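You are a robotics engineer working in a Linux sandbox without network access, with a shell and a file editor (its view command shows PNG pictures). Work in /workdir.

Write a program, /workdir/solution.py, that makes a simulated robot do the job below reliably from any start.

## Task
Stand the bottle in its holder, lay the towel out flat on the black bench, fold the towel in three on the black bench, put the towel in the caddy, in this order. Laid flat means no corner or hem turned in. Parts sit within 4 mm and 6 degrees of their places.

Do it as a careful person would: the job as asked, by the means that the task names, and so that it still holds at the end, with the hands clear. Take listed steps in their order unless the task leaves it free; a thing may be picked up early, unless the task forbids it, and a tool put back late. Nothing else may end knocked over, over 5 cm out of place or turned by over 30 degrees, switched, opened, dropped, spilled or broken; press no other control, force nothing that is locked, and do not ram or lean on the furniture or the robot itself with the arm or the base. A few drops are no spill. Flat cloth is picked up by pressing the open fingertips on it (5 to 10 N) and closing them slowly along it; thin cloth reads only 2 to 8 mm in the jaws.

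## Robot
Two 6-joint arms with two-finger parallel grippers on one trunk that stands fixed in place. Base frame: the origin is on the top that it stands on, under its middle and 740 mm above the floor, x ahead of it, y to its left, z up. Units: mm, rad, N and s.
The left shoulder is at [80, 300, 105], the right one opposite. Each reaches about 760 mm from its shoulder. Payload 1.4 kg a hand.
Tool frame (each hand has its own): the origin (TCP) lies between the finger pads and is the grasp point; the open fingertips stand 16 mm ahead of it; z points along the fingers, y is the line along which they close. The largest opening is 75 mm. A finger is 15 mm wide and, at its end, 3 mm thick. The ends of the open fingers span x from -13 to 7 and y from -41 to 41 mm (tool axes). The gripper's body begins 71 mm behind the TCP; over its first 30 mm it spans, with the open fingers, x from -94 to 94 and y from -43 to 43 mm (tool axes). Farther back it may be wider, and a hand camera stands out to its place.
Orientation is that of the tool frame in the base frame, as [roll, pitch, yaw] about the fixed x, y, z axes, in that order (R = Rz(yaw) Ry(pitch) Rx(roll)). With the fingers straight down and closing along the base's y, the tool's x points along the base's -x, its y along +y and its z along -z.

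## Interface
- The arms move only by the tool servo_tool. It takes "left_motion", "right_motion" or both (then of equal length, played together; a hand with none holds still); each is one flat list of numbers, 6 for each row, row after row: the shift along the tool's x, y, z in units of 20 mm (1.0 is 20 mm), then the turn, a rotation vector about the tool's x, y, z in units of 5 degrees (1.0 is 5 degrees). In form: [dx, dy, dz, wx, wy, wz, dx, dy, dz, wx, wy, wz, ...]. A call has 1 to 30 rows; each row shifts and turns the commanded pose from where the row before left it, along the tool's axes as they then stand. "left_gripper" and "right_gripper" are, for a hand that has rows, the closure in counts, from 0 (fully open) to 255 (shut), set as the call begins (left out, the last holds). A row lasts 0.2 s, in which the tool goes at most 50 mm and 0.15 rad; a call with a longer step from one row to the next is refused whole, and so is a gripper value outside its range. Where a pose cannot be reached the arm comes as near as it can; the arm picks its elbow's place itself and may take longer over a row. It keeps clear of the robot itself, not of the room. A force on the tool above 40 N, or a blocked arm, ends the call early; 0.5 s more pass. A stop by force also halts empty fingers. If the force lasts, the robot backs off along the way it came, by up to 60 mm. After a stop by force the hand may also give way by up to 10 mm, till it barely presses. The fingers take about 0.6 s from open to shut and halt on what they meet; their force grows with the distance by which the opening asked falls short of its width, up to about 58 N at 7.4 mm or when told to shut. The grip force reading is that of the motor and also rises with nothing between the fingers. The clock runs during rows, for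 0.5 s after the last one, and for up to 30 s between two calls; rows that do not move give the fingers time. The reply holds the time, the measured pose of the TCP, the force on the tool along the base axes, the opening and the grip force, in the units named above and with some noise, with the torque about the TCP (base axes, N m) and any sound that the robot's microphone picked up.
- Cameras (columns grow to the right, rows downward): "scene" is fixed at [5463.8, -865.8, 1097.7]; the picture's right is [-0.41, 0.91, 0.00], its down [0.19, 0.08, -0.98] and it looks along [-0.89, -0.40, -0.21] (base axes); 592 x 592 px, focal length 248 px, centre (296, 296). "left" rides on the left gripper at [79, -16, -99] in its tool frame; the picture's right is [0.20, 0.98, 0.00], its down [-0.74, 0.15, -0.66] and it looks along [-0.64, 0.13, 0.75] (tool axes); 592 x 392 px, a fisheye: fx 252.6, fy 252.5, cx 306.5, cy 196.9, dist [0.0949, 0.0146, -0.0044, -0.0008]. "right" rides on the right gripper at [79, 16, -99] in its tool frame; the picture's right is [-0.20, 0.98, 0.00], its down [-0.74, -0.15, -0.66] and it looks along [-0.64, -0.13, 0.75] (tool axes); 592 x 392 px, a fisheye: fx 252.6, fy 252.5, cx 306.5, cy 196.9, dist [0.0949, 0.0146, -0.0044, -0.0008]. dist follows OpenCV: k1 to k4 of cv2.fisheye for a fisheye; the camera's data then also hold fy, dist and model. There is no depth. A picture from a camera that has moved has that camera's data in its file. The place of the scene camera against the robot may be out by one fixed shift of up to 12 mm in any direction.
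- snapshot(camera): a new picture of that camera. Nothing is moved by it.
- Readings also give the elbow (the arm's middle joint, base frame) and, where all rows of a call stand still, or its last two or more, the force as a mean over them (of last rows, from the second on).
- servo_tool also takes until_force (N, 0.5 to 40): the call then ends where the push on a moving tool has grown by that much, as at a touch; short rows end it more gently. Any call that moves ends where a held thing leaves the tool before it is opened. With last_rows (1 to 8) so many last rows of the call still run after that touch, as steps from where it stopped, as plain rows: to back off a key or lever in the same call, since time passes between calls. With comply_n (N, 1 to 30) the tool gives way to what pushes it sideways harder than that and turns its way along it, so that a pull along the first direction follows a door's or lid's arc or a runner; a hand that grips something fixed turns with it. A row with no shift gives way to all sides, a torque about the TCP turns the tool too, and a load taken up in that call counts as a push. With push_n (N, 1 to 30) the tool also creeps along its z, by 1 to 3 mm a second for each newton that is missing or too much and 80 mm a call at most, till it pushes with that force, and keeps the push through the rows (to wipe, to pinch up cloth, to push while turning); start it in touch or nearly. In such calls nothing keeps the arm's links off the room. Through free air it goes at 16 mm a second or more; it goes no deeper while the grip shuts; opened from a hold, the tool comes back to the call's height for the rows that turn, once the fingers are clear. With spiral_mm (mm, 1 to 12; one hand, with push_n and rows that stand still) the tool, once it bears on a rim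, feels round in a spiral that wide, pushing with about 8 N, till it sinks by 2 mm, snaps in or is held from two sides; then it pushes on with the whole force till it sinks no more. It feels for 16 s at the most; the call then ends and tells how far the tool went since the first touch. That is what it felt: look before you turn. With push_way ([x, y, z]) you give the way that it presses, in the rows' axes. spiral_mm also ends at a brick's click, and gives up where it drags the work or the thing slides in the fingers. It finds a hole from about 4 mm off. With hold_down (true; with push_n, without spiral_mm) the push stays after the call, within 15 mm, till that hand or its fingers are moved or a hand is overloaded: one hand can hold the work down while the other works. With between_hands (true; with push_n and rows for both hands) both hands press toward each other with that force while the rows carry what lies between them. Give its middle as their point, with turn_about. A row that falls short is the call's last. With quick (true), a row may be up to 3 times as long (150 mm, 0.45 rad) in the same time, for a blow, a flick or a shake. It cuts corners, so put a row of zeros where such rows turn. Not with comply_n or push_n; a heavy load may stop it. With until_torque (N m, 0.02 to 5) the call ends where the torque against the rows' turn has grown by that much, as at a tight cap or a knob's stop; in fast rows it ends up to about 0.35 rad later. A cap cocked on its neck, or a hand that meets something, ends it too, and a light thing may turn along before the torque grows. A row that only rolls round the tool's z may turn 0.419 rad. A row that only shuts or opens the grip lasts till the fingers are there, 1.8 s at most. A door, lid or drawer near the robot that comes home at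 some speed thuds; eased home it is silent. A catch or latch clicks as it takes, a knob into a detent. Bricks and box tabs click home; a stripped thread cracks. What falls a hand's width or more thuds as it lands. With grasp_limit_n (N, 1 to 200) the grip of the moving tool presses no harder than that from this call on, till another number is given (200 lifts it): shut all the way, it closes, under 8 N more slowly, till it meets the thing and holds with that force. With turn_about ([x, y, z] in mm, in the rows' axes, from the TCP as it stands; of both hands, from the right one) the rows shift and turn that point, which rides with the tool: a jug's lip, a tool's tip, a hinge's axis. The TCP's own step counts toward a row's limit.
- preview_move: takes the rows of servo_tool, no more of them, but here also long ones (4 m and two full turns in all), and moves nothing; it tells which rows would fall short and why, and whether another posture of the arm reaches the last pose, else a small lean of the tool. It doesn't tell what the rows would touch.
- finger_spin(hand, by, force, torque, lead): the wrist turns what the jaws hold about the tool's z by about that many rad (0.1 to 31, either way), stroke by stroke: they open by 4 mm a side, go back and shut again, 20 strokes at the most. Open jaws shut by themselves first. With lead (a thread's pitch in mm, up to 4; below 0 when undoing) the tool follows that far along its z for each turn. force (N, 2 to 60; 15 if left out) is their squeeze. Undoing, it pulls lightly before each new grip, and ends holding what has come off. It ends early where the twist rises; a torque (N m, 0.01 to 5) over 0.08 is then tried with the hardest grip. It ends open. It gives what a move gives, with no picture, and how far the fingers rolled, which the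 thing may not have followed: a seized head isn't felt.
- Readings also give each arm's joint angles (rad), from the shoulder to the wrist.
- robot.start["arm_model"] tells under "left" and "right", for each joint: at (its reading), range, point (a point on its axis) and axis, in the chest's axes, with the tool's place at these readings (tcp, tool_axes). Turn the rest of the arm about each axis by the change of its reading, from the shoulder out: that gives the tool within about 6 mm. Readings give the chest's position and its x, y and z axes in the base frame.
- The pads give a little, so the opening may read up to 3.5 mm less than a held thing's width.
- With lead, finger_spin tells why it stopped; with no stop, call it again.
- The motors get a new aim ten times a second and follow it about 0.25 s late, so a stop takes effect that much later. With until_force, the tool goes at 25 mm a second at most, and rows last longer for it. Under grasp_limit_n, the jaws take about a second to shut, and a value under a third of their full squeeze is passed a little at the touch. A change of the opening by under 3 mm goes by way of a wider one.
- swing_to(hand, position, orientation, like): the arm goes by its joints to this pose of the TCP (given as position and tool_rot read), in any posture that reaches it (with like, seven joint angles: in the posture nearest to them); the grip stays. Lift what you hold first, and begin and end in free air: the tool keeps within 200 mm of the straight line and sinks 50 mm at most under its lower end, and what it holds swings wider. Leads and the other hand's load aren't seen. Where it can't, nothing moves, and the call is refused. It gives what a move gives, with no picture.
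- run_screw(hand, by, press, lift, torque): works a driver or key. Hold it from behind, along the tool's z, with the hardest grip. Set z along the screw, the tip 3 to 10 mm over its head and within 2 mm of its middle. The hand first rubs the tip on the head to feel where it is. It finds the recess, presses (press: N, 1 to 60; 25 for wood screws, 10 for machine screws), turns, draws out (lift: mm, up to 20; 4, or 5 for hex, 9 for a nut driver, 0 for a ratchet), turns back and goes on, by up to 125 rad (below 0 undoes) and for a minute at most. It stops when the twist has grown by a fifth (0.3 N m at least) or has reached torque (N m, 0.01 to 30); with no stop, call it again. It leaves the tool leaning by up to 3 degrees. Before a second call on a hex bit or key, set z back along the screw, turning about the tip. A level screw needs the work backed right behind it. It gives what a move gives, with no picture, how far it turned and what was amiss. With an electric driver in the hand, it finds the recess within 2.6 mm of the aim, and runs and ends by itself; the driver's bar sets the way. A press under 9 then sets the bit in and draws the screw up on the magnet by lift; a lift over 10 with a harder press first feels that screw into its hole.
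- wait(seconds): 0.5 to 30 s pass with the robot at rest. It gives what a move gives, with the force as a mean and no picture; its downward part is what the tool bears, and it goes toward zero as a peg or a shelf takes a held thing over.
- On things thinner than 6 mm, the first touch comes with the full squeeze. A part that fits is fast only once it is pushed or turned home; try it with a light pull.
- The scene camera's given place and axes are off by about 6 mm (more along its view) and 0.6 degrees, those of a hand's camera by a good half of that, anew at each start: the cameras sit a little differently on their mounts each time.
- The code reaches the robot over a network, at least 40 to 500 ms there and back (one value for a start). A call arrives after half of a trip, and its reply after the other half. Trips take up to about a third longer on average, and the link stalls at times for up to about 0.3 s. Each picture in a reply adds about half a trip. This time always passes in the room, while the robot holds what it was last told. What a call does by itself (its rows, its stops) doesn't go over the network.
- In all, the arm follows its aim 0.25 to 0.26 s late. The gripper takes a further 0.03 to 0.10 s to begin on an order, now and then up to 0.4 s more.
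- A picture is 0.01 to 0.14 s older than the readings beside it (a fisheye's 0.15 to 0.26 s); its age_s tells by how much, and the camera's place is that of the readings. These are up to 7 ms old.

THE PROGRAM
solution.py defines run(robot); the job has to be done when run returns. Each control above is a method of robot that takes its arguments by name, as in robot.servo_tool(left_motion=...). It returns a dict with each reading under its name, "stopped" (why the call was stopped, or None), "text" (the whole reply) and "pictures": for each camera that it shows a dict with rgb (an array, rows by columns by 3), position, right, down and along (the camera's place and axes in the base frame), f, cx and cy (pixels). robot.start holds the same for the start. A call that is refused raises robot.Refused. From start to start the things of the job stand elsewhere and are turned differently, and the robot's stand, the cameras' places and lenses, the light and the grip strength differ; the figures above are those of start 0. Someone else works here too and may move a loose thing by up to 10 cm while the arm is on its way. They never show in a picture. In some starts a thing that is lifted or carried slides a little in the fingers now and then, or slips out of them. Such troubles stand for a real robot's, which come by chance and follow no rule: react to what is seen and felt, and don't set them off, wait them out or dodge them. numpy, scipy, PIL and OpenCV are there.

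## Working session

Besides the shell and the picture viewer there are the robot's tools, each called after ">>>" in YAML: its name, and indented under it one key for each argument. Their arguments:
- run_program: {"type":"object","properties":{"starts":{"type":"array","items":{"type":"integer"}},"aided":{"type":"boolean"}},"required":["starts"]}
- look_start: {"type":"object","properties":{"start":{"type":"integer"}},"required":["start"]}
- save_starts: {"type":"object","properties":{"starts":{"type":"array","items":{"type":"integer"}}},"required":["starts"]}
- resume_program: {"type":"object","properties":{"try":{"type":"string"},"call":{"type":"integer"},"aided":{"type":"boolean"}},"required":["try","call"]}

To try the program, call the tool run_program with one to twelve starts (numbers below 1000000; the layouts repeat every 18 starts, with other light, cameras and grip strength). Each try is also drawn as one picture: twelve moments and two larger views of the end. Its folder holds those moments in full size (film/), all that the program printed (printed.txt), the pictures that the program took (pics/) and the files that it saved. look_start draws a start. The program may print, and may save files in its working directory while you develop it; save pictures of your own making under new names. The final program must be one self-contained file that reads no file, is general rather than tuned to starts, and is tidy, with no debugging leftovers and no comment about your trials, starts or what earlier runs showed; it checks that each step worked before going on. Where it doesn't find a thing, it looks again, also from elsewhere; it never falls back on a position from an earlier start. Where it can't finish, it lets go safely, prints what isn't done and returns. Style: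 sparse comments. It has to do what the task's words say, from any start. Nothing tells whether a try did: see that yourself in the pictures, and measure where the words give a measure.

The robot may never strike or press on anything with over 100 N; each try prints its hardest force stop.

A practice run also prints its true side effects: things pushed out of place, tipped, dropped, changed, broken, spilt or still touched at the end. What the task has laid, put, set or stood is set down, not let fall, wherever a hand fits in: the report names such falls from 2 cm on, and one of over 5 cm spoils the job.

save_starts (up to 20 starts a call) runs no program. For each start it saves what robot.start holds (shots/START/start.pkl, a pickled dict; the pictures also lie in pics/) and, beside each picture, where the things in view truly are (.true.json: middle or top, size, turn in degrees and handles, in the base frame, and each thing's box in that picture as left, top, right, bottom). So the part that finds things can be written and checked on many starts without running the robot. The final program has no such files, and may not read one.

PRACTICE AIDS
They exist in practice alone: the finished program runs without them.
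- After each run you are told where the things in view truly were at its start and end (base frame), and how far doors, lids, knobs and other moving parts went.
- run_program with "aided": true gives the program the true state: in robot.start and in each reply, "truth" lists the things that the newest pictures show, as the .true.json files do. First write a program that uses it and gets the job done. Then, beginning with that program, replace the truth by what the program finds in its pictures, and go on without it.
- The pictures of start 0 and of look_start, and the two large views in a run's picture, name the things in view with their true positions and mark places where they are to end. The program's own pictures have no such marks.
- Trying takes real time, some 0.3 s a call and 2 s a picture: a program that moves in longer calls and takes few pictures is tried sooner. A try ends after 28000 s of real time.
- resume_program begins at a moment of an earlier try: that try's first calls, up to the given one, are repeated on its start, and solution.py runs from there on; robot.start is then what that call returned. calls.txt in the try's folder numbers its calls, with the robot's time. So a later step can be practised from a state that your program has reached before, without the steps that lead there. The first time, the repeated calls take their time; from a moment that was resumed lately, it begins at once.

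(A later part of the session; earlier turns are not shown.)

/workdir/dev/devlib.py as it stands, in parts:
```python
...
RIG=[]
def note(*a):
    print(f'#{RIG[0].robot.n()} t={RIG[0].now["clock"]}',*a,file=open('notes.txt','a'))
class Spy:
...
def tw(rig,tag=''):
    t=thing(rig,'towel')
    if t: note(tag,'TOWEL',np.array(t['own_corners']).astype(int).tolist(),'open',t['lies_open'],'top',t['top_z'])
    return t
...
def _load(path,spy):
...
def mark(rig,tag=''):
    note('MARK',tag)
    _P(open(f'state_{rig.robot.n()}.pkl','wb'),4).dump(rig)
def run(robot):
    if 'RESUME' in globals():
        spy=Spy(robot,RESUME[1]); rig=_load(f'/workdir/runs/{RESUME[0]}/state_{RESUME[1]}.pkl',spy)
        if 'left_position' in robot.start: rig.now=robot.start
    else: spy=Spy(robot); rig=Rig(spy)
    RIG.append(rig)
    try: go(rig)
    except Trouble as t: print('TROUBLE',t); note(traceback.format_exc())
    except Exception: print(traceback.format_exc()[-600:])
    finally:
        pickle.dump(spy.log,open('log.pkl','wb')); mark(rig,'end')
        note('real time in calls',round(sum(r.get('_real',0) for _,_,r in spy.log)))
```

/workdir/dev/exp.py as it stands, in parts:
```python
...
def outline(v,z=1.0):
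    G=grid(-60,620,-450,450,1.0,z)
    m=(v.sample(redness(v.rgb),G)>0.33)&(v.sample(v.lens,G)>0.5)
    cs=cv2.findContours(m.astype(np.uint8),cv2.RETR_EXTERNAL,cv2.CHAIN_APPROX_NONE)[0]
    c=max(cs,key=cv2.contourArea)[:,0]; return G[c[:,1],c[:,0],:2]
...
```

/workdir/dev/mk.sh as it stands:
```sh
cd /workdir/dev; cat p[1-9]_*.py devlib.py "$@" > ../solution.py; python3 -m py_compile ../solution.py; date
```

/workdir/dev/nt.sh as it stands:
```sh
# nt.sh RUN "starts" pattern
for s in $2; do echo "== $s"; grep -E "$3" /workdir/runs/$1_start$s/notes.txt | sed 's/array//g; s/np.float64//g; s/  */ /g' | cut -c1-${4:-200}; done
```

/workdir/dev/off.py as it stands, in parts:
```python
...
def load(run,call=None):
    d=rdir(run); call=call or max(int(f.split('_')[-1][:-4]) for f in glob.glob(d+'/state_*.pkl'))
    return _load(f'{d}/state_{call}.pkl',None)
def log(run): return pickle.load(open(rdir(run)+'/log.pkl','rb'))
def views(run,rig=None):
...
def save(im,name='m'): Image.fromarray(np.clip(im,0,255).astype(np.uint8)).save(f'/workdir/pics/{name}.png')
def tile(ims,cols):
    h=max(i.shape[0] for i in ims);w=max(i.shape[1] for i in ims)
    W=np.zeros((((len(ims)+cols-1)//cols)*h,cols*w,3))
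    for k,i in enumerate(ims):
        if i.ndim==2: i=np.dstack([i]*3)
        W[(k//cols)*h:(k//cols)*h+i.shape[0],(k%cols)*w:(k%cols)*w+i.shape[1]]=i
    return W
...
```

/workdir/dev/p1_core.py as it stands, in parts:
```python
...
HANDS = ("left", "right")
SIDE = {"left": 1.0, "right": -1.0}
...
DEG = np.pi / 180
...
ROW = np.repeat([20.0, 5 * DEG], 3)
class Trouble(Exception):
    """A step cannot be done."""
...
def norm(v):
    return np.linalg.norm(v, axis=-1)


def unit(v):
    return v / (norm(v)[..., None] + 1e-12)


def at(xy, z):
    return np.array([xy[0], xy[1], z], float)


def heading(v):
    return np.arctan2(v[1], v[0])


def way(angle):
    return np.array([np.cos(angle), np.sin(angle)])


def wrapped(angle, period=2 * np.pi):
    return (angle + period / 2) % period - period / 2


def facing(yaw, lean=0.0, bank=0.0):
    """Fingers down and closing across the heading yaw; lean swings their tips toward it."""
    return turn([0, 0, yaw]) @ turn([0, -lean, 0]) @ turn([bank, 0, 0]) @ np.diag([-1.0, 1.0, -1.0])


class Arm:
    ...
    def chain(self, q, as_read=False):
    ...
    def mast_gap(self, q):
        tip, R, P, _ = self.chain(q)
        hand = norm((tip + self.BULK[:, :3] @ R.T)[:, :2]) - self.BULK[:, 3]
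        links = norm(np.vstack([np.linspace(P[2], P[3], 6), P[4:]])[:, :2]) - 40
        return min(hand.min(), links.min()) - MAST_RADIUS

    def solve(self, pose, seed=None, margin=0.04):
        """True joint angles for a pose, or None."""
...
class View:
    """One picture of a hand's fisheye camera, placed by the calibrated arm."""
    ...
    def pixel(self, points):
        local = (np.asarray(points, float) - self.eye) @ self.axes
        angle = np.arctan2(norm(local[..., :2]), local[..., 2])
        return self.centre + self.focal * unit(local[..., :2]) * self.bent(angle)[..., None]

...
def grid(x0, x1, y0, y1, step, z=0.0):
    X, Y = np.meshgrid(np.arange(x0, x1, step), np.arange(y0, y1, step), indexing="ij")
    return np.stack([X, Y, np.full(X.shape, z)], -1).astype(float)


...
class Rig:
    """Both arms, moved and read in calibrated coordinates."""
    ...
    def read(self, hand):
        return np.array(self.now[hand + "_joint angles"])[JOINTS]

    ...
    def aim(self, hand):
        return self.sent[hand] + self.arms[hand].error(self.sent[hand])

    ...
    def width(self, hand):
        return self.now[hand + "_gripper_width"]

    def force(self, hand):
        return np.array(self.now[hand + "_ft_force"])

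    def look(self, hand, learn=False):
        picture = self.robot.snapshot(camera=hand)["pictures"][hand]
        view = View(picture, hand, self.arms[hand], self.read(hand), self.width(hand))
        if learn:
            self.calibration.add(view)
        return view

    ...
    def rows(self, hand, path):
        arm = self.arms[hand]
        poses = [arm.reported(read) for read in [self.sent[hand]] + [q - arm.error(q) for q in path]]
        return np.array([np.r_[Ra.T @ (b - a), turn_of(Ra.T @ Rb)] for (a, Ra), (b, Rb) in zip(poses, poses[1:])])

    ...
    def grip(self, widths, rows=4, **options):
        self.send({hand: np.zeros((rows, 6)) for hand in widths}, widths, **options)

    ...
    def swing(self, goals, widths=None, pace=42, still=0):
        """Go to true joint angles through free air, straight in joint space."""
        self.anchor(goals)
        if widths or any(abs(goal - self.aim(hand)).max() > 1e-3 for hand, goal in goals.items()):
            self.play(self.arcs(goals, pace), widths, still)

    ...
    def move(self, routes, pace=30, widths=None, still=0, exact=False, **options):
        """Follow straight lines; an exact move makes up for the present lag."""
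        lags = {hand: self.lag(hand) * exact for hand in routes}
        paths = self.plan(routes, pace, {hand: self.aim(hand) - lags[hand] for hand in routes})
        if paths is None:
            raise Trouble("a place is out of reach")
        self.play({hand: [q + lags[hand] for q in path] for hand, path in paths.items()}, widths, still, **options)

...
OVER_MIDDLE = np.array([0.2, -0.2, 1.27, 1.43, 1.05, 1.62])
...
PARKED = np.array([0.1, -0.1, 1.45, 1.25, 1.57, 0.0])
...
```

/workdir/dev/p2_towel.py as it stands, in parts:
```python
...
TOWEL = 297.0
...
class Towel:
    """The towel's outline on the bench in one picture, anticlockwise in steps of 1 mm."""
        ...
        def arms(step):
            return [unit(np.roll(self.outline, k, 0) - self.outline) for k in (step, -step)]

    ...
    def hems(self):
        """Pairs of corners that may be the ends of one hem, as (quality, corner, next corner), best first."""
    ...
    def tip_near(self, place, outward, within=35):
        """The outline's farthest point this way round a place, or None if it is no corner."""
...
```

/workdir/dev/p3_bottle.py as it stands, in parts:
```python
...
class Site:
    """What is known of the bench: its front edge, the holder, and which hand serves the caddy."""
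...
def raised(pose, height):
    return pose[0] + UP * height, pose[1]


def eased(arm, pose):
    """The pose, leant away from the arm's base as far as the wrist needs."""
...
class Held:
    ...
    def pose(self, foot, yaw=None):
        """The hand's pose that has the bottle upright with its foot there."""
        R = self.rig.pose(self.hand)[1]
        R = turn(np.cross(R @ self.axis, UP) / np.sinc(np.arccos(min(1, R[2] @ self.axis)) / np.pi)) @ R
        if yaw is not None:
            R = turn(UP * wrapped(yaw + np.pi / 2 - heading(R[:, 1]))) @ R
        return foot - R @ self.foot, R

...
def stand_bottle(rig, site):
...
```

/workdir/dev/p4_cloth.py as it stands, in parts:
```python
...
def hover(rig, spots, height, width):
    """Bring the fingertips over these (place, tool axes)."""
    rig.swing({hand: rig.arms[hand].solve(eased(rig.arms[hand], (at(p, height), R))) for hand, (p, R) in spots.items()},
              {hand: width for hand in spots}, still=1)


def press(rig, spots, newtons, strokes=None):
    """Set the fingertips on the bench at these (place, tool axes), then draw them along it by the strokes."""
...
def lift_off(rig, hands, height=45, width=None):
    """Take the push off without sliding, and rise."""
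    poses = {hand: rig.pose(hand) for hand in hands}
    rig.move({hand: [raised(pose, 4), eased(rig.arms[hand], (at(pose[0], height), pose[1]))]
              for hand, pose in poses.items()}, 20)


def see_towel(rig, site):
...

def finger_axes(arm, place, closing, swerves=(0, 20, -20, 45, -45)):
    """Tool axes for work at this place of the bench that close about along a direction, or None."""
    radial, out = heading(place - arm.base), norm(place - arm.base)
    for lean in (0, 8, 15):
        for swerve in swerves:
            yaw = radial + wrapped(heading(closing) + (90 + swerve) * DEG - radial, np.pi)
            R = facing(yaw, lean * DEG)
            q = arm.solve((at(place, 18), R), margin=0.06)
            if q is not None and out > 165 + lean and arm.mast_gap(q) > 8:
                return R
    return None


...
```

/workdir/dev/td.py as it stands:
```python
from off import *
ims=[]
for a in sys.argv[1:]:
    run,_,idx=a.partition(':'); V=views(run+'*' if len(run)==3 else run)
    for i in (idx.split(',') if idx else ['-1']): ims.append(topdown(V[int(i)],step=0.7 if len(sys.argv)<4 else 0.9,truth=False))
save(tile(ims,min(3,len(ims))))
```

View /workdir/pics/starts.png

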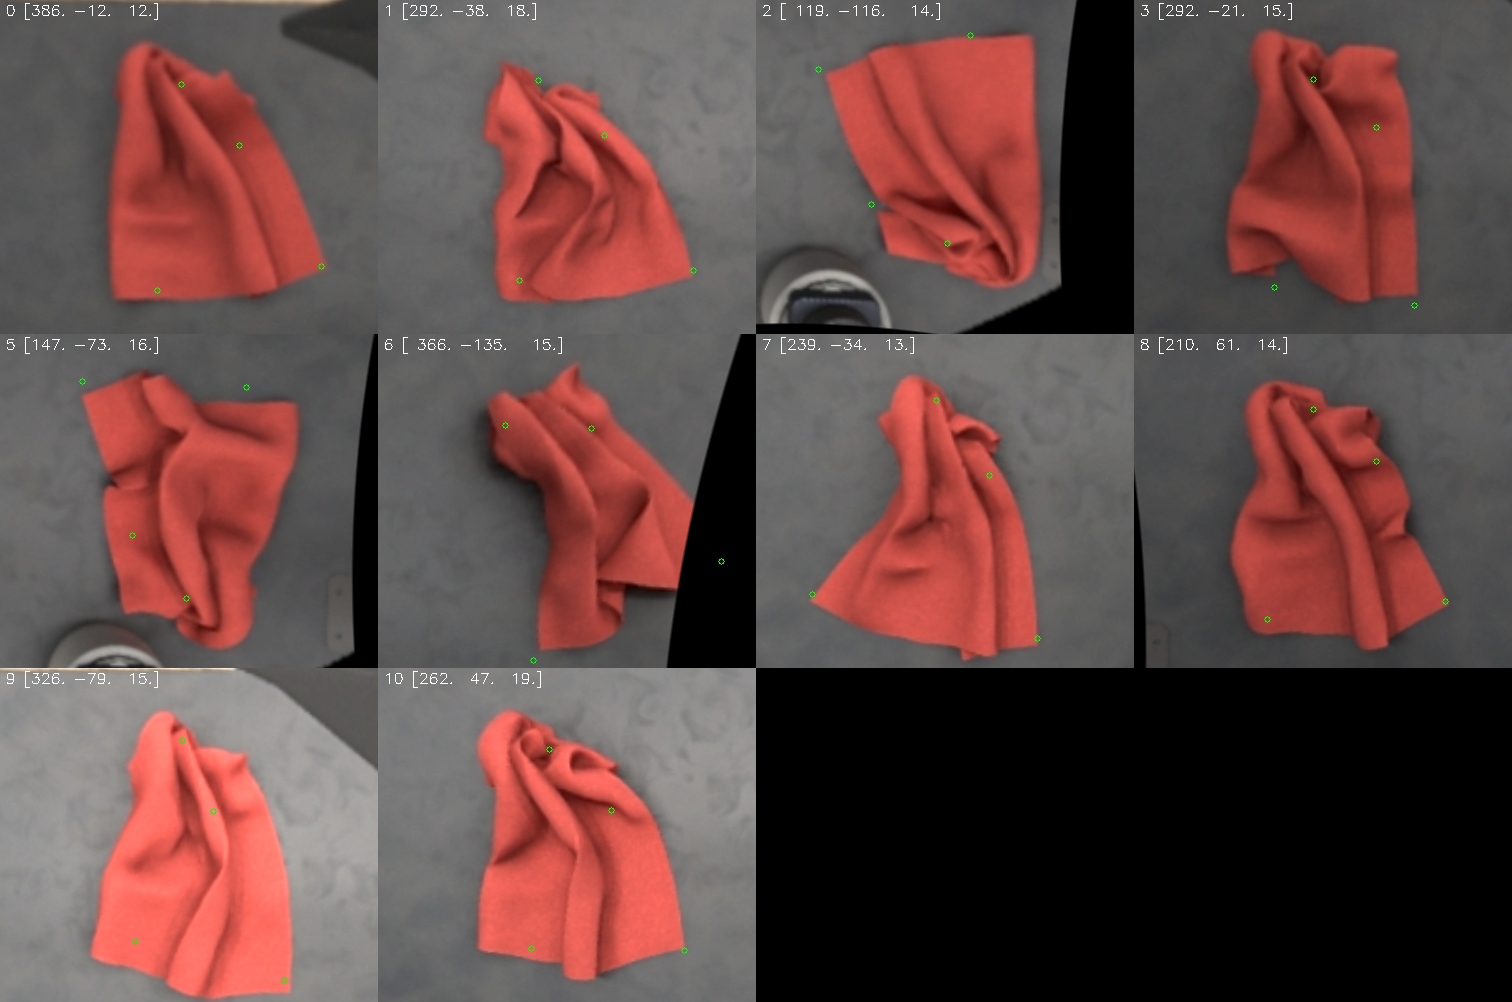

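```bash
cd /workdir/dev; sh nt.sh 033 "0 6 7" "TOWEL|stretch|MARK|hem|corner" 210; grep -h "MARK seen" ../runs/033_start*/notes.txt | tr '\n' ' '; ls -d ../runs/033*; sh nt.sh 033 "1 2 3 5 8 9 10" "MARK seen"
```

```text
== 0
#19 t=30.4 MARK surveyed
#46 t=73.8 MARK bottle
#49 t=79.5 MARK seen
#49 t=79.5 hem {'left': (([269.1, 52.5]), ([-0.7, 0.7])), 'right': (([ 296.6, -133.2]), ([-0.4, -0.9]))} left
#51 t=85.6 corner left [269.1 52.5] [264.1 44.4]
#56 t=96.8 drawn TOWEL [[422, -52, 1], [465, 11, 1], [263, 82, 6], [265, -107, 1]] open 0.43 top 49.0
#58 t=99.6 corner right [ 296.6 -133.2] [ 262.8 -109.6]
#64 t=109.5 stretch 126 103.2 [ 1.5 -7.1 0.3] [ 2.6 5.9 -0.1]
#64 t=109.5 taut TOWEL [[425, -56, 1], [464, 12, 1], [271, 76, 48], [282, -95, 60]] open 0.41 top 71.0
#65 t=113.2 hanging TOWEL [[466, -130, 107], [499, 127, 69], [496, 78, 325], [491, -91, 335]] open 0.12 top 360.0
#65 t=113.2 MARK 
#66 t=118.2 laid TOWEL [[378, -58, 1], [420, 151, 1], [187, 72, 3], [181, -97, 10]] open 0.72 top 39.0
#66 t=118.2 MARK 
#71 t=128.2 after TOWEL [[378, -58, 1], [420, 151, 1], [181, 77, 10], [162, -105, 1]] open 0.77 top 39.0
#71 t=128.2 MARK end
== 6
#19 t=34.4 MARK surveyed
#83 t=142.1 MARK bottle
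#89 t=156.0 MARK seen
#89 t=156.0 hem {'left': (([ 233.9, -112.4]), ([-0.7, 0.7])), 'right': (([ 285.7, -232.2]), ([-0.8, -0.6]))} left
#91 t=163.6 corner left [ 233.9 -112.4] [ 240.6 -103.6]
#96 t=175.8 drawn TOWEL [[421, -150, 6], [428, -64, 1], [213, 1, 39], [266, -254, 1]] open 0.53 top 53.0
#98 t=178.6 corner right [ 285.7 -232.2] [ 272.6 -254.8]
#104 t=190.9 stretch 126 122.4 [ 3.4 -3.7 0.9] [2.2 1.9 1. ]
#105 t=192.4 stretch 138 125.8 [ 2.3 -3.9 0.9] [2. 6.5 1.6]
#105 t=192.4 taut TOWEL [[388, -135, 2], [418, -31, 1], [245, 125, 71], [263, -117, 59]] open 0.47 top 72.0
#106 t=196.2 hanging TOWEL [[481, -140, 93], [478, 123, 70], [457, 121, 352], [480, -115, 343]] open 0.14 top 359.0
#106 t=196.2 MARK 
#107 t=201.4 laid TOWEL [[424, -138, 1], [391, 152, 1], [157, 124, 21], [175, -120, 9]] open 0.85 top 21.0
#107 t=201.4 MARK 
#115 t=219.6 after TOWEL [[424, -138, 1], [391, 152, 1], [145, 121, 33], [139, -128, 1]] open 0.86 top 33.0
#115 t=219.6 MARK end
== 7
#19 t=33.9 MARK surveyed
#64 t=114.0 MARK bottle
#67 t=120.6 MARK seen
#67 t=120.6 hem {'left': (([148. , 82.5]), ([-0.3, 1. ])), 'right': (([ 111.9, -116. ]), ([-0.6, -0.8]))} left
#69 t=125.2 corner left [148. 82.5] [152.9 82.7]
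#74 t=134.5 drawn TOWEL [[263, -76, 6], [329, -27, 1], [221, 118, 41], [112, -117, 1]] open 0.44 top 46.0
#77 t=142.4 corner right [ 111.9 -116. ] [ 108.6 -114.6]
#83 t=156.6 stretch 126 121.6 [ 1.6 -1.7 0.9] [1.3 3.7 0. ]
#84 t=158.1 stretch 138 124.7 [ 2.4 -5.6 1.1] [0.7 5. 0.6]
#84 t=158.1 taut TOWEL [[266, -77, 6], [329, -27, 1], [244, 122, 73], [238, -122, 59]] open 0.3 top 73.0
#85 t=161.9 hanging TOWEL [[444, -143, 59], [458, 124, 73], [448, 123, 349], [454, -118, 334]] open 0.09 top 355.0
#85 t=161.9 MARK 
#86 t=167.1 laid TOWEL [[366, -185, 1], [407, 101, 1], [148, 121, 23], [147, -121, 11]] open 0.83 top 23.0
#86 t=167.1 MARK 
#91 t=177.7 after TOWEL [[366, -186, 1], [406, 99, 1], [122, 134, 4], [107, -103, 9]] open 0.93 top 34.0
#91 t=177.7 MARK end
#49 t=79.5 MARK seen #70 t=104.7 MARK seen #46 t=91.9 MARK seen #48 t=79.7 MARK seen #72 t=121.0 MARK seen #47 t=86.7 MARK seen #89 t=156.0 MARK seen #67 t=120.6 MARK seen #71 t=127.0 MARK seen #69 t=126.2 MARK seen ../runs/033_start0
../runs/033_start1
../runs/033_start10
../runs/033_start2
../runs/033_start3
../runs/033_start5
../runs/033_start6
../runs/033_start7
../runs/033_start8
../runs/033_start9
== 1
#70 t=104.7 MARK seen
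== 2
#48 t=79.7 MARK seen
== 3
#72 t=121.0 MARK seen
== 5
#47 t=86.7 MARK seen
== 8
#71 t=127.0 MARK seen
== 9
#69 t=126.2 MARK seen
== 10
#46 t=91.9 MARK seen
```

```bash
cd /workdir/dev; python3 - <<'EOF'
s=open('devlib.py').read()
old=s[s.index("    if 'RESUME' in globals():"):s.index("    RIG.append(rig)")]
new='''    if robot.start.get('clock',0)>0:
        import glob,re
        best=None
        for f in sorted(glob.glob('/workdir/runs/*/notes.txt'))[::-1]:
            for m in re.finditer(r'#(\\d+) t=([\\d.]+) MARK (\\w*)',open(f).read()):
                if abs(float(m[2])-robot.start['clock'])<0.06 and best is None:
                    spy=Spy(robot,int(m[1])); rig=_load(os.path.dirname(f)+f'/state_{m[1]}.pkl',spy)
                    if 'left_position' not in robot.start or all(abs(np.array(rig.now[h+'_joint angles'])-robot.start[h+'_joint angles']).max()<0.004 for h in HANDS): best=f,m[1],m[3]
        if best is None: print('NO STATE',robot.start['clock']); return
        if 'left_position' in robot.start: rig.now=robot.start
        rig.stage=best[2]; print('from',best[0].split('/')[3],*best[1:],file=open('notes.txt','a'))
    else: spy=Spy(robot); rig=Rig(spy); rig.stage=None
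'''
s=s.replace(old,new); open('devlib.py','w').write(s)
EOF
cat > t9.py <<'EOF'
def go(rig):
    rig.swing({h:PARKED for h in HANDS},{h:40 for h in HANDS})
    def ok(poses):
        qs={h:rig.arms[h].solve(p) for h,p in poses.items()}
        if any(q is None for q in qs.values()): return '?'
        t=rig.robot._r.preview_move(**{h+'_motion':(rig.rows(h,list(np.linspace(rig.aim(h),q,4)[1:]))/ROW).ravel().tolist() for h,q in qs.items()})['text']
        return 'y' if 'every row is in reach' in t else '.'
    for x in (250,):
      for toe in (90,60):
        for l1,l2 in ((10,10),(20,20),(30,30),(40,40),(45,10),(45,25),(60,20)):
            print(x,toe,l1,l2,''.join(ok({'left':(np.array([x,s/2,10.]),facing(-toe*DEG,l1*DEG)),'right':(np.array([x,-s/2,10.]),facing(toe*DEG,l2*DEG))}) for s in range(100,281,20)))
    for x in (130,150,170):
      for toe in (90,60):
        for l in (5,12,20):
            print(x,toe,l,''.join(ok({'left':(np.array([x,s/2,10.]),facing(-toe*DEG,l*DEG)),'right':(np.array([x,-s/2,10.]),facing(toe*DEG,l*DEG))}) for s in range(200,301,20)))
EOF
sh mk.sh t9.py; python3 -c "
from off import *
L=log('033_start7'); print(L[67][0],{k:v for k,v in L[67][2].items() if k not in('pictures','truth')})"
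```

```text
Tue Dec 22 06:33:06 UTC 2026
snapshot {'stopped': None, 'text': 'taken', 'taken': '', '_real': 1.8310000896453857, '_sent': {'left': array([-0.6, -0.1,  1.4,  1.2,  1.6, -0. ]), 'right': array([ 0.2, -0.2,  1.3,  1.4,  1.1,  1.5])}}
```

>>> resume_program:
  try: "033_start0"
  call: 49
  aided: true

```text
start 0: the program ran to its end; ended at 80 s after 0 calls; force stops 0; side effects: none; picture: runs/034_start0/film.png
truly, at the start (base frame, mm): towel middle [386.0, -12.0, 12.0], its own corners [[404.0, -58.0, 2.0], [459.0, -6.0, 1.0], [274.0, 15.0, 1.0], [295.0, -132.0, 1.0]], 36% lying open; black bench top [175.0, 300.0, 0.0], turned 90.0 degrees; caddy top [315.0, 600.0, 4.0], turned 90.0 degrees; caddy middle [315.0, 630.0, 21.0], turned 90.0 degrees
truly, at the end (base frame, mm): towel middle [386.0, -12.0, 12.0], its own corners [[404.0, -58.0, 2.0], [459.0, -6.0, 1.0], [274.0, 15.0, 1.0], [295.0, -132.0, 1.0]], 36% lying open; black bench top [175.0, 300.0, 0.0], turned 90.0 degrees; caddy top [315.0, 600.0, 4.0], turned 90.0 degrees; caddy middle [315.0, 630.0, 21.0], turned 90.0 degrees
NO STATE 79.6
```

```bash
cd /workdir/dev; sed -i 's/robot.start\[.clock.\])<0.06/robot.start["clock"])<0.9/' devlib.py; sh mk.sh t9.py
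```

```text
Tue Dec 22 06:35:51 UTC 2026
```

>>> resume_program:
  try: "033_start0"
  call: 49
  aided: true

```text
start 0: the program ran to its end; ended at 107 s after 248 calls; force stops 0; side effects: none; picture: runs/035_start0/film.png
truly, at the start (base frame, mm): towel middle [386.0, -12.0, 12.0], its own corners [[404.0, -58.0, 2.0], [459.0, -6.0, 1.0], [274.0, 15.0, 1.0], [295.0, -132.0, 1.0]], 36% lying open; black bench top [175.0, 300.0, 0.0], turned 90.0 degrees; caddy top [315.0, 600.0, 4.0], turned 90.0 degrees; caddy middle [315.0, 630.0, 21.0], turned 90.0 degrees
truly, at the end (base frame, mm): lens cleaner bottle middle [354.0, 708.0, 57.0], turned -64.0 degrees; towel middle [386.0, -12.0, 12.0], its own corners [[404.0, -58.0, 2.0], [459.0, -6.0, 1.0], [274.0, 15.0, 1.0], [295.0, -132.0, 1.0]], 36% lying open; black bench top [175.0, 300.0, 0.0], turned 90.0 degrees; caddy top [315.0, 600.0, 4.0], turned 90.0 degrees; caddy middle [315.0, 630.0, 21.0], turned 90.0 degrees
250 90 10 10 .....yyyyy
250 90 20 20 ..yyyyyyyy
250 90 30 30 yyyyyyyyyy
250 90 40 40 yyyyyyyyyy
250 90 45 10 yyyyyyyyyy
250 90 45 25 yyyyyyyyyy
250 90 60 20 yyyyyyyyyy
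250 60 10 10 .....yyyyy
250 60 20 20 ...yyyyyyy
250 60 30 30 yyyyyyyyyy
250 60 40 40 yyyyyyyyyy
250 60 45 10 yyyyyyyyyy
250 60 45 25 yyyyyyyyyy
250 60 60 20 yyyyyyyyy?
130 90 5 ...yyy
130 90 12 .yyy..
130 90 20 yy....
130 60 5 ...yy.
130 60 12 .yyy..
130 60 20 yy....
150 90 5 ...yyy
150 90 12 .yyyyy
150 90 20 yyyyyy
150 60 5 ...yyy
150 60 12 .yyy..
150 60 20 yy....
170 90 5 ...yyy
170 90 12 .yyyyy
170 90 20 yyyyyy
170 60 5 ..yyyy
170 60 12 .yyyy.
170 60 20 yyy...
```

```bash
cd /workdir/dev; cat > s3.py <<'EOF'
from off import *
ims=[]
for s in (7,0,9,2):
    V=views(f'033_start{s}'); ims.append(V[0].raw[:,:])
save(tile(ims,2))
EOF
python3 s3.py
```

```text
(no output)
```

View /workdir/pics/m.png

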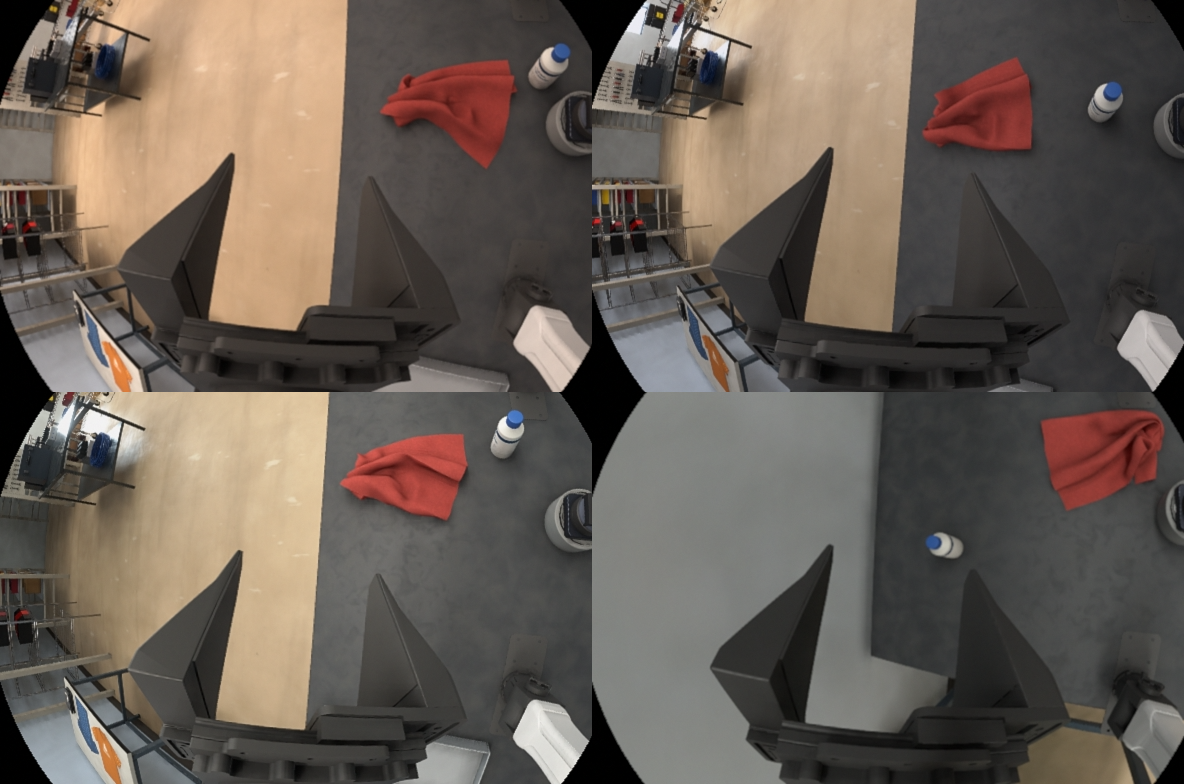

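```bash
cd /workdir/dev; python3 - <<'EOF'
s=open('p4_cloth.py').read()
head=s[:s.index("def finger_axes")]
new='''def left_of(v):
    return np.array([-v[1], v[0]])


def pinch_axes(arm, place, yaw, leans):
    """Tool axes about this heading for work at a place on the bench, or None."""
    for swerve in (0, 15, -15, 35, -35):
        for lean in leans:
            R = facing(yaw + swerve * DEG, lean * DEG)
            joints = [arm.solve((at(place, z), R), margin=0.06) for z in (0, 25)]
            if all(q is not None for q in joints) and norm(place - arm.base) > 160 + lean and arm.mast_gap(joints[0]) > 8:
                return R
    return None


def holding(rig, hand):
    return rig.width(hand) > 0.55


def pinch(rig, spots):
    press(rig, spots, 7)
    rig.grip({hand: 0 for hand in spots}, 8, grasp_limit_n=200)
    note("pinched", [rig.width(hand) for hand in spots])


class Corner:
    """A corner of the towel, and how a hand pinches the hem beside it."""

    def __init__(self, tip, outward, toward):
        self.tip, self.outward = tip, outward
        side = np.sign(left_of(-outward) @ toward)
        self.along, self.inward = (way(heading(-outward) + k * side * 45 * DEG) for k in (1, -1))
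        self.yaw = heading(toward) + np.clip(wrapped(heading(self.along) - heading(toward)), -0.3, 0.3)

    def place(self):
        return self.tip + 14 * self.along + 8 * self.inward


def hem_grips(rig, ends):
    """For two (tip, outward) corners, each hand's Corner and tool axes; or None."""
    ends = sorted(ends, key=lambda end: -end[0][1])
    span = ends[1][0] - ends[0][0]
    least = np.interp(norm(span) - 28, [100, 150, 210, 250], [30, 22, 14, 10])
    for order in (1, -1) if abs(span[1]) < 0.5 * norm(span) else (1,):
        corners = {hand: Corner(*end, span * SIDE[hand] * order) for hand, end in zip(HANDS, ends[::order])}
        axes = {hand: pinch_axes(rig.arms[hand], c.place(), c.yaw, (least, 22, 30)) for hand, c in corners.items()}
        if all(R is not None for R in axes.values()):
            return corners, axes
    return None


def take_hem(rig, corners, axes):
    """Pinch a hem at both ends, after a close look at each."""
    hover(rig, {hand: (corners[hand].place(), axes[hand]) for hand in HANDS}, 70, 40)
    for hand, corner in corners.items():
        tip = Towel(rig.look(hand)).tip_near(corner.tip, corner.outward)
        note("corner", hand, corner.tip, tip)
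        if tip is None:
            raise Trouble("the towel's corner is not where it was")
        corner.tip = tip
    pinch(rig, {hand: (corners[hand].place(), axes[hand]) for hand in HANDS})
    tw(rig, 'pinched')


def pair(x, half, z, lean=12.0, y=0.0):
    """Both hands' poses on a hem that runs across the bench."""
    return {hand: (np.array([x, y + SIDE[hand] * half, z]), facing(-SIDE[hand] * 90 * DEG, lean * DEG)) for hand in HANDS}


def move_pair(rig, poses, pace=30, still=0):
    rig.move({hand: [eased(rig.arms[hand], pose[hand]) for pose in poses] for hand in HANDS}, pace, still=still)
    if not all(holding(rig, hand) for hand in HANDS):
        raise Trouble("the towel slipped out of the fingers")


def spread(rig, site, towel):
    """Hang the towel taut from one hem and lay it down, trailing toward the robot."""
    for _, *ends in towel.hems()[:8]:
        grips = hem_grips(rig, [(towel.outline[i], outward) for _, i, outward in ends])
        if grips:
            break
    else:
        raise Trouble("no hem of the towel is within reach")
    take_hem(rig, *grips)
    tips = np.array([rig.pose(hand)[0] for hand in HANDS])
    x, reached = np.clip(tips[:, 0].mean(), 240, 330), min(norm(tips[0] - tips[1]) / 2, 100)
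    move_pair(rig, [{hand: raised(rig.pose(hand), 25) for hand in HANDS}, pair(x, reached, 70, 22)], 20)
    for half in (118, 133, 148):
        move_pair(rig, [pair(x, half, 70, 18)], 10, still=2)
        reached = (rig.pose("left")[0][1] - rig.pose("right")[0][1]) / 2
        note("stretch", half, round(reached, 1), rig.force("left"), rig.force("right"))
        if reached < half - 8:
            break
    half, near = reached + 4, np.clip(site.front - TOWEL - 4, 140, 165)
    tw(rig, 'taut')
    move_pair(rig, [pair(x + 70, half, 190), pair(near + 345, half, 315)], still=2)
    tw(rig, 'hanging'); mark(rig, 'hanging')
    move_pair(rig, [pair(near + 290, half, 262), pair(near + 205, half, 200), pair(near + 110, half, 100),
                    pair(near + 35, half, 22), pair(near, half, 10)], 24, still=1)
    tw(rig, 'laid'); mark(rig, 'laid')
    rig.grip({hand: 30 for hand in HANDS})
    lift_off(rig, HANDS, 60)
'''
open('p4_cloth.py','w').write(head+new)
EOF
cat > t8.py <<'EOF'
def go(rig):
    if rig.stage is None:
        rig.site=Site(rig); mark(rig,'surveyed')
        stand_bottle(rig,rig.site); mark(rig,'bottle')
    site=rig.site
    T=see_towel(rig,site); mark(rig,'seen')
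    spread(rig,site,T)
    T=see_towel(rig,site); tw(rig,'after')
EOF
sh mk.sh t8.py
```

```text
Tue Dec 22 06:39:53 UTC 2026
```

>>> resume_program:
  try: "033_start0"
  call: 49
  aided: true

```text
start 0: the program ran to its end; ended at 161 s after 33 calls; force stops 0; side effects: none; picture: runs/036_start0/film.png
truly, at the start (base frame, mm): towel middle [386.0, -12.0, 12.0], its own corners [[404.0, -58.0, 2.0], [459.0, -6.0, 1.0], [274.0, 15.0, 1.0], [295.0, -132.0, 1.0]], 36% lying open; black bench top [175.0, 300.0, 0.0], turned 90.0 degrees; caddy top [315.0, 600.0, 4.0], turned 90.0 degrees; caddy middle [315.0, 630.0, 21.0], turned 90.0 degrees
truly, at the end (base frame, mm): towel middle [288.0, 29.0, 2.0], its own corners [[439.0, -115.0, 2.0], [425.0, 174.0, 1.0], [161.0, 96.0, 1.0], [152.0, -113.0, 7.0]], 93% lying open; black bench top [175.0, 300.0, 0.0], turned 90.0 degrees; caddy top [315.0, 600.0, 4.0], turned 90.0 degrees; caddy middle [315.0, 630.0, 21.0], turned 90.0 degrees
```

>>> resume_program:
  try: "033_start2"
  call: 48
  aided: true

```text
start 2: the program ran to its end; ended at 125 s after 20 calls; force stops 0; side effects: none; picture: runs/037_start2/film.png
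truly, at the start (base frame, mm): lens cleaner bottle middle [423.0, 70.0, 53.0], turned 75.0 degrees; towel middle [119.0, -116.0, 14.0], its own corners [[84.0, -51.0, 1.0], [49.0, -119.0, 1.0], [236.0, -140.0, 1.0], [206.0, -3.0, 1.0]], 35% lying open; black bench top [275.0, -300.0, 0.0], turned -90.0 degrees; caddy top [135.0, -600.0, 4.0], turned -90.0 degrees; caddy middle [135.0, -630.0, 21.0], turned -90.0 degrees
truly, at the end (base frame, mm): lens cleaner bottle middle [94.0, -709.0, 57.0], turned -57.0 degrees; towel middle [286.0, -20.0, 2.0], its own corners [[429.0, 131.0, 1.0], [396.0, -127.0, 1.0], [143.0, -167.0, 3.0], [153.0, 118.0, 16.0]], 93% lying open; black bench top [275.0, -300.0, 0.0], turned -90.0 degrees; caddy top [135.0, -600.0, 4.0], turned -90.0 degrees; caddy middle [135.0, -630.0, 21.0], turned -90.0 degrees
```

```bash
cd /workdir/dev; sh nt.sh 036 0 . 170;  sh nt.sh 037 2 . 170; python3 td.py 036 037
```

```text
== 0
from 033_start0 49 seen
#51 t=85.0 MARK seen
#53 t=91.4 corner left [269.3 52.8] [268.1 41.2]
#54 t=91.4 corner right [ 296.4 -133.1] [ 292.1 -134.5]
#57 t=97.7 pinched [3.0, 2.0]
#57 t=97.7 pinched TOWEL [[407, -59, 2], [459, -5, 1], [281, 12, 2], [307, -124, 3]] open 0.35 top 43.0
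#59 t=101.7 stretch 118 106.4 [ 2.3 -4.8 1.1] [2.2 4.5 0.6]
#59 t=101.7 taut TOWEL [[408, -63, 1], [456, 2, 1], [289, 96, 59], [295, -113, 72]] open 0.4 top 90.0
#60 t=105.3 hanging TOWEL [[495, -83, 44], [501, 161, 71], [505, 96, 305], [506, -108, 311]] open 0.1 top 328.0
#60 t=105.3 MARK hanging
#61 t=110.7 laid TOWEL [[438, -115, 2], [424, 175, 1], [161, 98, 1], [171, -113, 11]] open 0.88 top 32.0
#61 t=110.7 MARK laid
#82 t=161.0 after TOWEL [[439, -115, 2], [425, 174, 1], [161, 96, 1], [152, -113, 7]] open 0.93 top 22.0
#82 t=161.0 MARK end
#82 t=161.0 real time in calls 162
== 2
from 033_start2 48 seen
#53 t=89.4 MARK seen
#55 t=95.2 corner left [204.2 -10.5] [206.7 -8.5]
#56 t=95.2 corner right [ 238.3 -184.9] [ 238.9 -173.2]
#59 t=101.1 pinched [1.8, 2.1]
#59 t=101.1 pinched TOWEL [[77, -49, 1], [49, -120, 1], [250, -154, 1], [194, -9, 2]] open 0.33 top 54.0
#61 t=105.5 stretch 118 104.1 [ 1.8 -5.4 0.4] [1.8 5.4 0.5]
#61 t=105.5 taut TOWEL [[19, 17, 1], [84, -85, 1], [266, -98, 86], [242, 121, 70]] open 0.47 top 86.0
#62 t=109.2 hanging TOWEL [[499, 120, 45], [451, -98, 53], [509, -146, 278], [502, 126, 313]] open 0.12 top 329.0
#62 t=109.2 MARK hanging
#63 t=114.5 laid TOWEL [[429, 131, 1], [396, -127, 1], [152, -155, 21], [164, 117, 10]] open 0.88 top 24.0
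#63 t=114.5 MARK laid
#68 t=125.0 after TOWEL [[429, 131, 1], [396, -127, 1], [143, -167, 3], [153, 118, 16]] open 0.93 top 16.0
#68 t=125.0 MARK end
#68 t=125.0 real time in calls 101
```

View /workdir/pics/m.png

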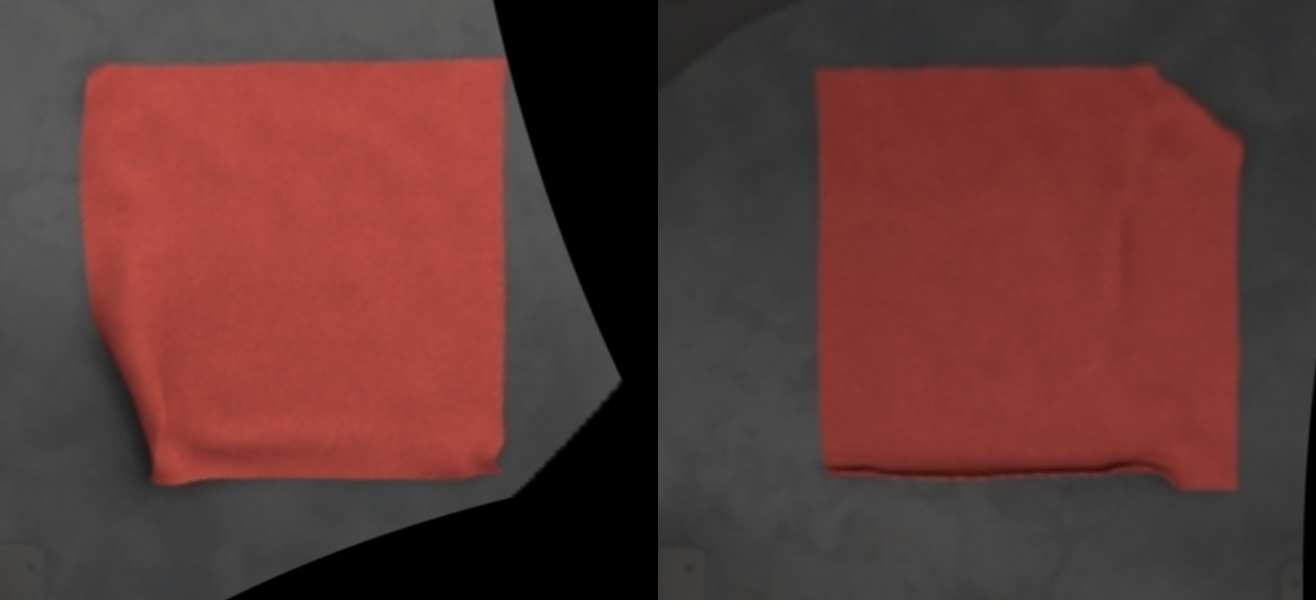

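```bash
cd /workdir/dev; cat > s4.py <<'EOF'
from off import *
rig=load('036_start0'); L=log('036_start0'); pic=[r for n,k,r in L if n=='snapshot' and k['camera']=='left'][0]['pictures']['left']
arm=rig.arms['left']; arm.errors[:]=0
v=View(pic,'left',arm,OVER_MIDDLE,0); dist=cv2.distanceTransform(np.pad(v.free,1).astype(np.uint8),cv2.DIST_L2,3)[1:-1,1:-1]
P=grid(70,541,-240,241,47)[:,:].reshape(-1,3); C=grid(130,451,-160,161,80).reshape(-1,3)
def ev(q,verbose=False):
    v.read=q; v.place(); uv=v.pixel(P); u=np.clip(uv,0,[591,391]).astype(int)
    m=dist[u[:,1],u[:,0]]-norm(uv-np.clip(uv,0,[591,391]))
    tip,R,J,A=arm.chain(v.q)
    links=np.vstack([np.linspace(J[1],J[2],6),np.linspace(J[2],J[3],6),J[4:5]])
    d=unit(P-v.eye); t=np.clip(np.einsum('lk,pk->pl',links-v.eye,d),0,None); occ=norm(v.eye+t[...,None]*d[:,None]-links).min(1)-45
    s=C-v.eye; res=(252*v.eye[2]/np.sum(s*s,1)); 
    pen=np.sum(np.maximum(0,12-m))+np.sum(np.maximum(0,10-occ))+10*max(0,30-arm.mast_gap(v.q))+max(0,tip[0]-540)+max(0,230-tip[2])+max(0,-30-tip[1])
    if verbose: print('q',np.round(q,2).tolist(),'eye',v.eye,'tip',tip,'res %.2f'%res.min(),'pen %.0f'%pen,'hidden',(m<1).sum())
    return res.min()-0.003*pen
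ev(OVER_MIDDLE,True)
rng=np.random.default_rng(1); lo,hi=arm.limits[:,0]+0.1,arm.limits[:,1]-0.1
for trial in range(8):
    Q=rng.uniform(lo,hi,(600,6)); Q[:,0]=rng.uniform(-0.3,1,600); Q[:,1]=rng.uniform(-0.6,0.6,600); Q[:,2]=rng.uniform(0.6,2,600)
    Q=np.clip(Q,lo,hi); q=Q[np.argmax([ev(q) for q in Q])]; b=ev(q)
    for s in np.geomspace(0.3,0.02,1500):
        t=np.clip(q+rng.normal(0,s,6),lo,hi); e=ev(t)
        if e>b: q,b=t,e
    ev(q,True)
print(arm.limits)
EOF
python3 s4.py
```

```text
q [0.2, -0.2, 1.27, 1.43, 1.05, 1.62] eye [246.5 119.6 483.7] tip [310.6 117.5 357.4] res 0.34 pen 285 hidden 20
q [0.87, -0.32, 0.9, 1.44, 1.71, -1.96] eye [253.6 269.3 565.1] tip [273.1 147.5 495.5] res 0.26 pen 12 hidden 0
q [0.08, -0.91, 1.32, 1.44, 0.82, 1.45] eye [-60.  172.5 504.5] tip [ 70.7 142.4 458.9] res 0.20 pen 1 hidden 0
q [-0.11, -1.24, 1.57, 1.28, 0.61, 1.56] eye [-118.6  153.5  455.3] tip [ 16.9 119.2 432.4] res 0.18 pen 1 hidden 0
q [0.2, -0.34, 1.07, 1.43, 1.32, -1.95] eye [286.3 357.3 501.2] tip [331.1 240.2 435.3] res 0.23 pen 7 hidden 0
q [0.8, -0.55, 1.01, 1.44, 1.5, 1.74] eye [ 24.5 159.3 565.9] tip [145.9 132.3 498.1] res 0.24 pen 7 hidden 0
q [0.94, -0.36, 0.93, 1.43, 1.76, -1.93] eye [243.4 272.5 563.4] tip [262.4 149.7 495.4] res 0.26 pen 12 hidden 0
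q [0.88, -0.38, 0.94, 1.43, 1.72, -1.95] eye [242.5 281.9 564.4] tip [263.5 159.  497.3] res 0.26 pen 10 hidden 0
q [-0.85, -0.4, 1.94, 1.37, 0.68, 1.62] eye [282.4 358.4 392.6] tip [317.2 336.9 257.1] res 0.22 pen 1 hidden 0
[[-2.6  3. ]
 [-1.5  2.1]
 [ 0.   3.1]
 [-1.5  1.5]
 [ 0.   3.1]
 [-2.1  2.1]]
```

```bash
cd /workdir/dev; python3 - <<'EOF'
s=open('s4.py').read()
s=s.replace("P=grid(70,541,-240,241,47)[:,:].reshape(-1,3); C=grid(130,451,-160,161,80).reshape(-1,3)","P=grid(50,561,-60,281,42.5)[:,:].reshape(-1,3); C=grid(130,451,0,161,80).reshape(-1,3)")
s=s.replace("max(0,-30-tip[1])","3*max(0,135-min(tip[1],v.eye[1],J[4][1]))")
s=s.replace("max(0,230-tip[2])","max(0,170-tip[2])")
s=s.replace("    ev(q,True)\n","    ev(q,True); print('   roll from radial, tool z',arm.pose(q)[1][:,2]*100,'x',arm.pose(q)[1][:,0]*100)\n")
open('s5.py','w').write(s)
EOF
python3 s5.py
```

```text
q [0.2, -0.2, 1.27, 1.43, 1.05, 1.62] eye [246.5 119.6 483.7] tip [310.6 117.5 357.4] res 0.42 pen 418 hidden 27
q [0.74, -0.11, 0.94, 1.44, 1.8, -1.96] eye [328.9 232.6 522.1] tip [358.3 135.  423.8] res 0.36 pen 38 hidden 0
   roll from radial, tool z [ 70.1 -34.  -62.7] x [67.3 60.7 42.4]
q [-0.85, 0.08, 1.88, 1.19, 0.6, 1.4] eye [343.4 431.3 311.7] tip [374.5 391.  179.5] res 0.24 pen 0 hidden 0
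   roll from radial, tool z [ 61.3 -55.5 -56.3] x [ 31.1 -48.5  81.7]
q [-0.41, -0.17, 1.3, 1.43, 1.08, 1.96] eye [362.5 293.6 480.8] tip [389.2 311.1 342.9] res 0.33 pen 14 hidden 0
   roll from radial, tool z [ 63.5 -23.4 -73.6] x [ 39.7 -71.9  57.1]
q [0.38, -0.4, 1.42, 1.25, 1.61, -1.91] eye [309.2 334.  450.2] tip [355.5 233.2 362.2] res 0.33 pen 54 hidden 1
   roll from radial, tool z [ 72.  -24.9 -64.7] x [52.7 80.3 27.7]
q [0.77, -0.13, 0.94, 1.44, 1.82, -1.96] eye [317.8 235.6 530.1] tip [349.1 136.7 433.7] res 0.36 pen 38 hidden 0
   roll from radial, tool z [ 71.6 -35.3 -60.3] x [66.6 60.4 43.8]
q [-0.43, 0.1, 1.15, 1.43, 1.03, 1.92] eye [431.  326.7 452.2] tip [447.4 334.1 311.7] res 0.28 pen 5 hidden 0
   roll from radial, tool z [ 56.7 -30.7 -76.5] x [ 41.1 -70.   58.5]
q [0.48, -0.06, 0.99, 1.44, 1.67, -1.93] eye [367.1 284.6 482.9] tip [401.4 189.8 383.5] res 0.33 pen 30 hidden 0
   roll from radial, tool z [ 66.4 -23.1 -71.1] x [59.4 74.1 31.3]
q [-0.42, -0.28, 1.36, 1.44, 1.09, 1.96] eye [327.9 281.5 489.3] tip [360.  302.2 352.9] res 0.34 pen 18 hidden 0
   roll from radial, tool z [ 66.6 -21.1 -71.5] x [ 38.4 -72.5  57.2]
[[-2.6  3. ]
 [-1.5  2.1]
 [ 0.   3.1]
 [-1.5  1.5]
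 [ 0.   3.1]
 [-2.1  2.1]]
```

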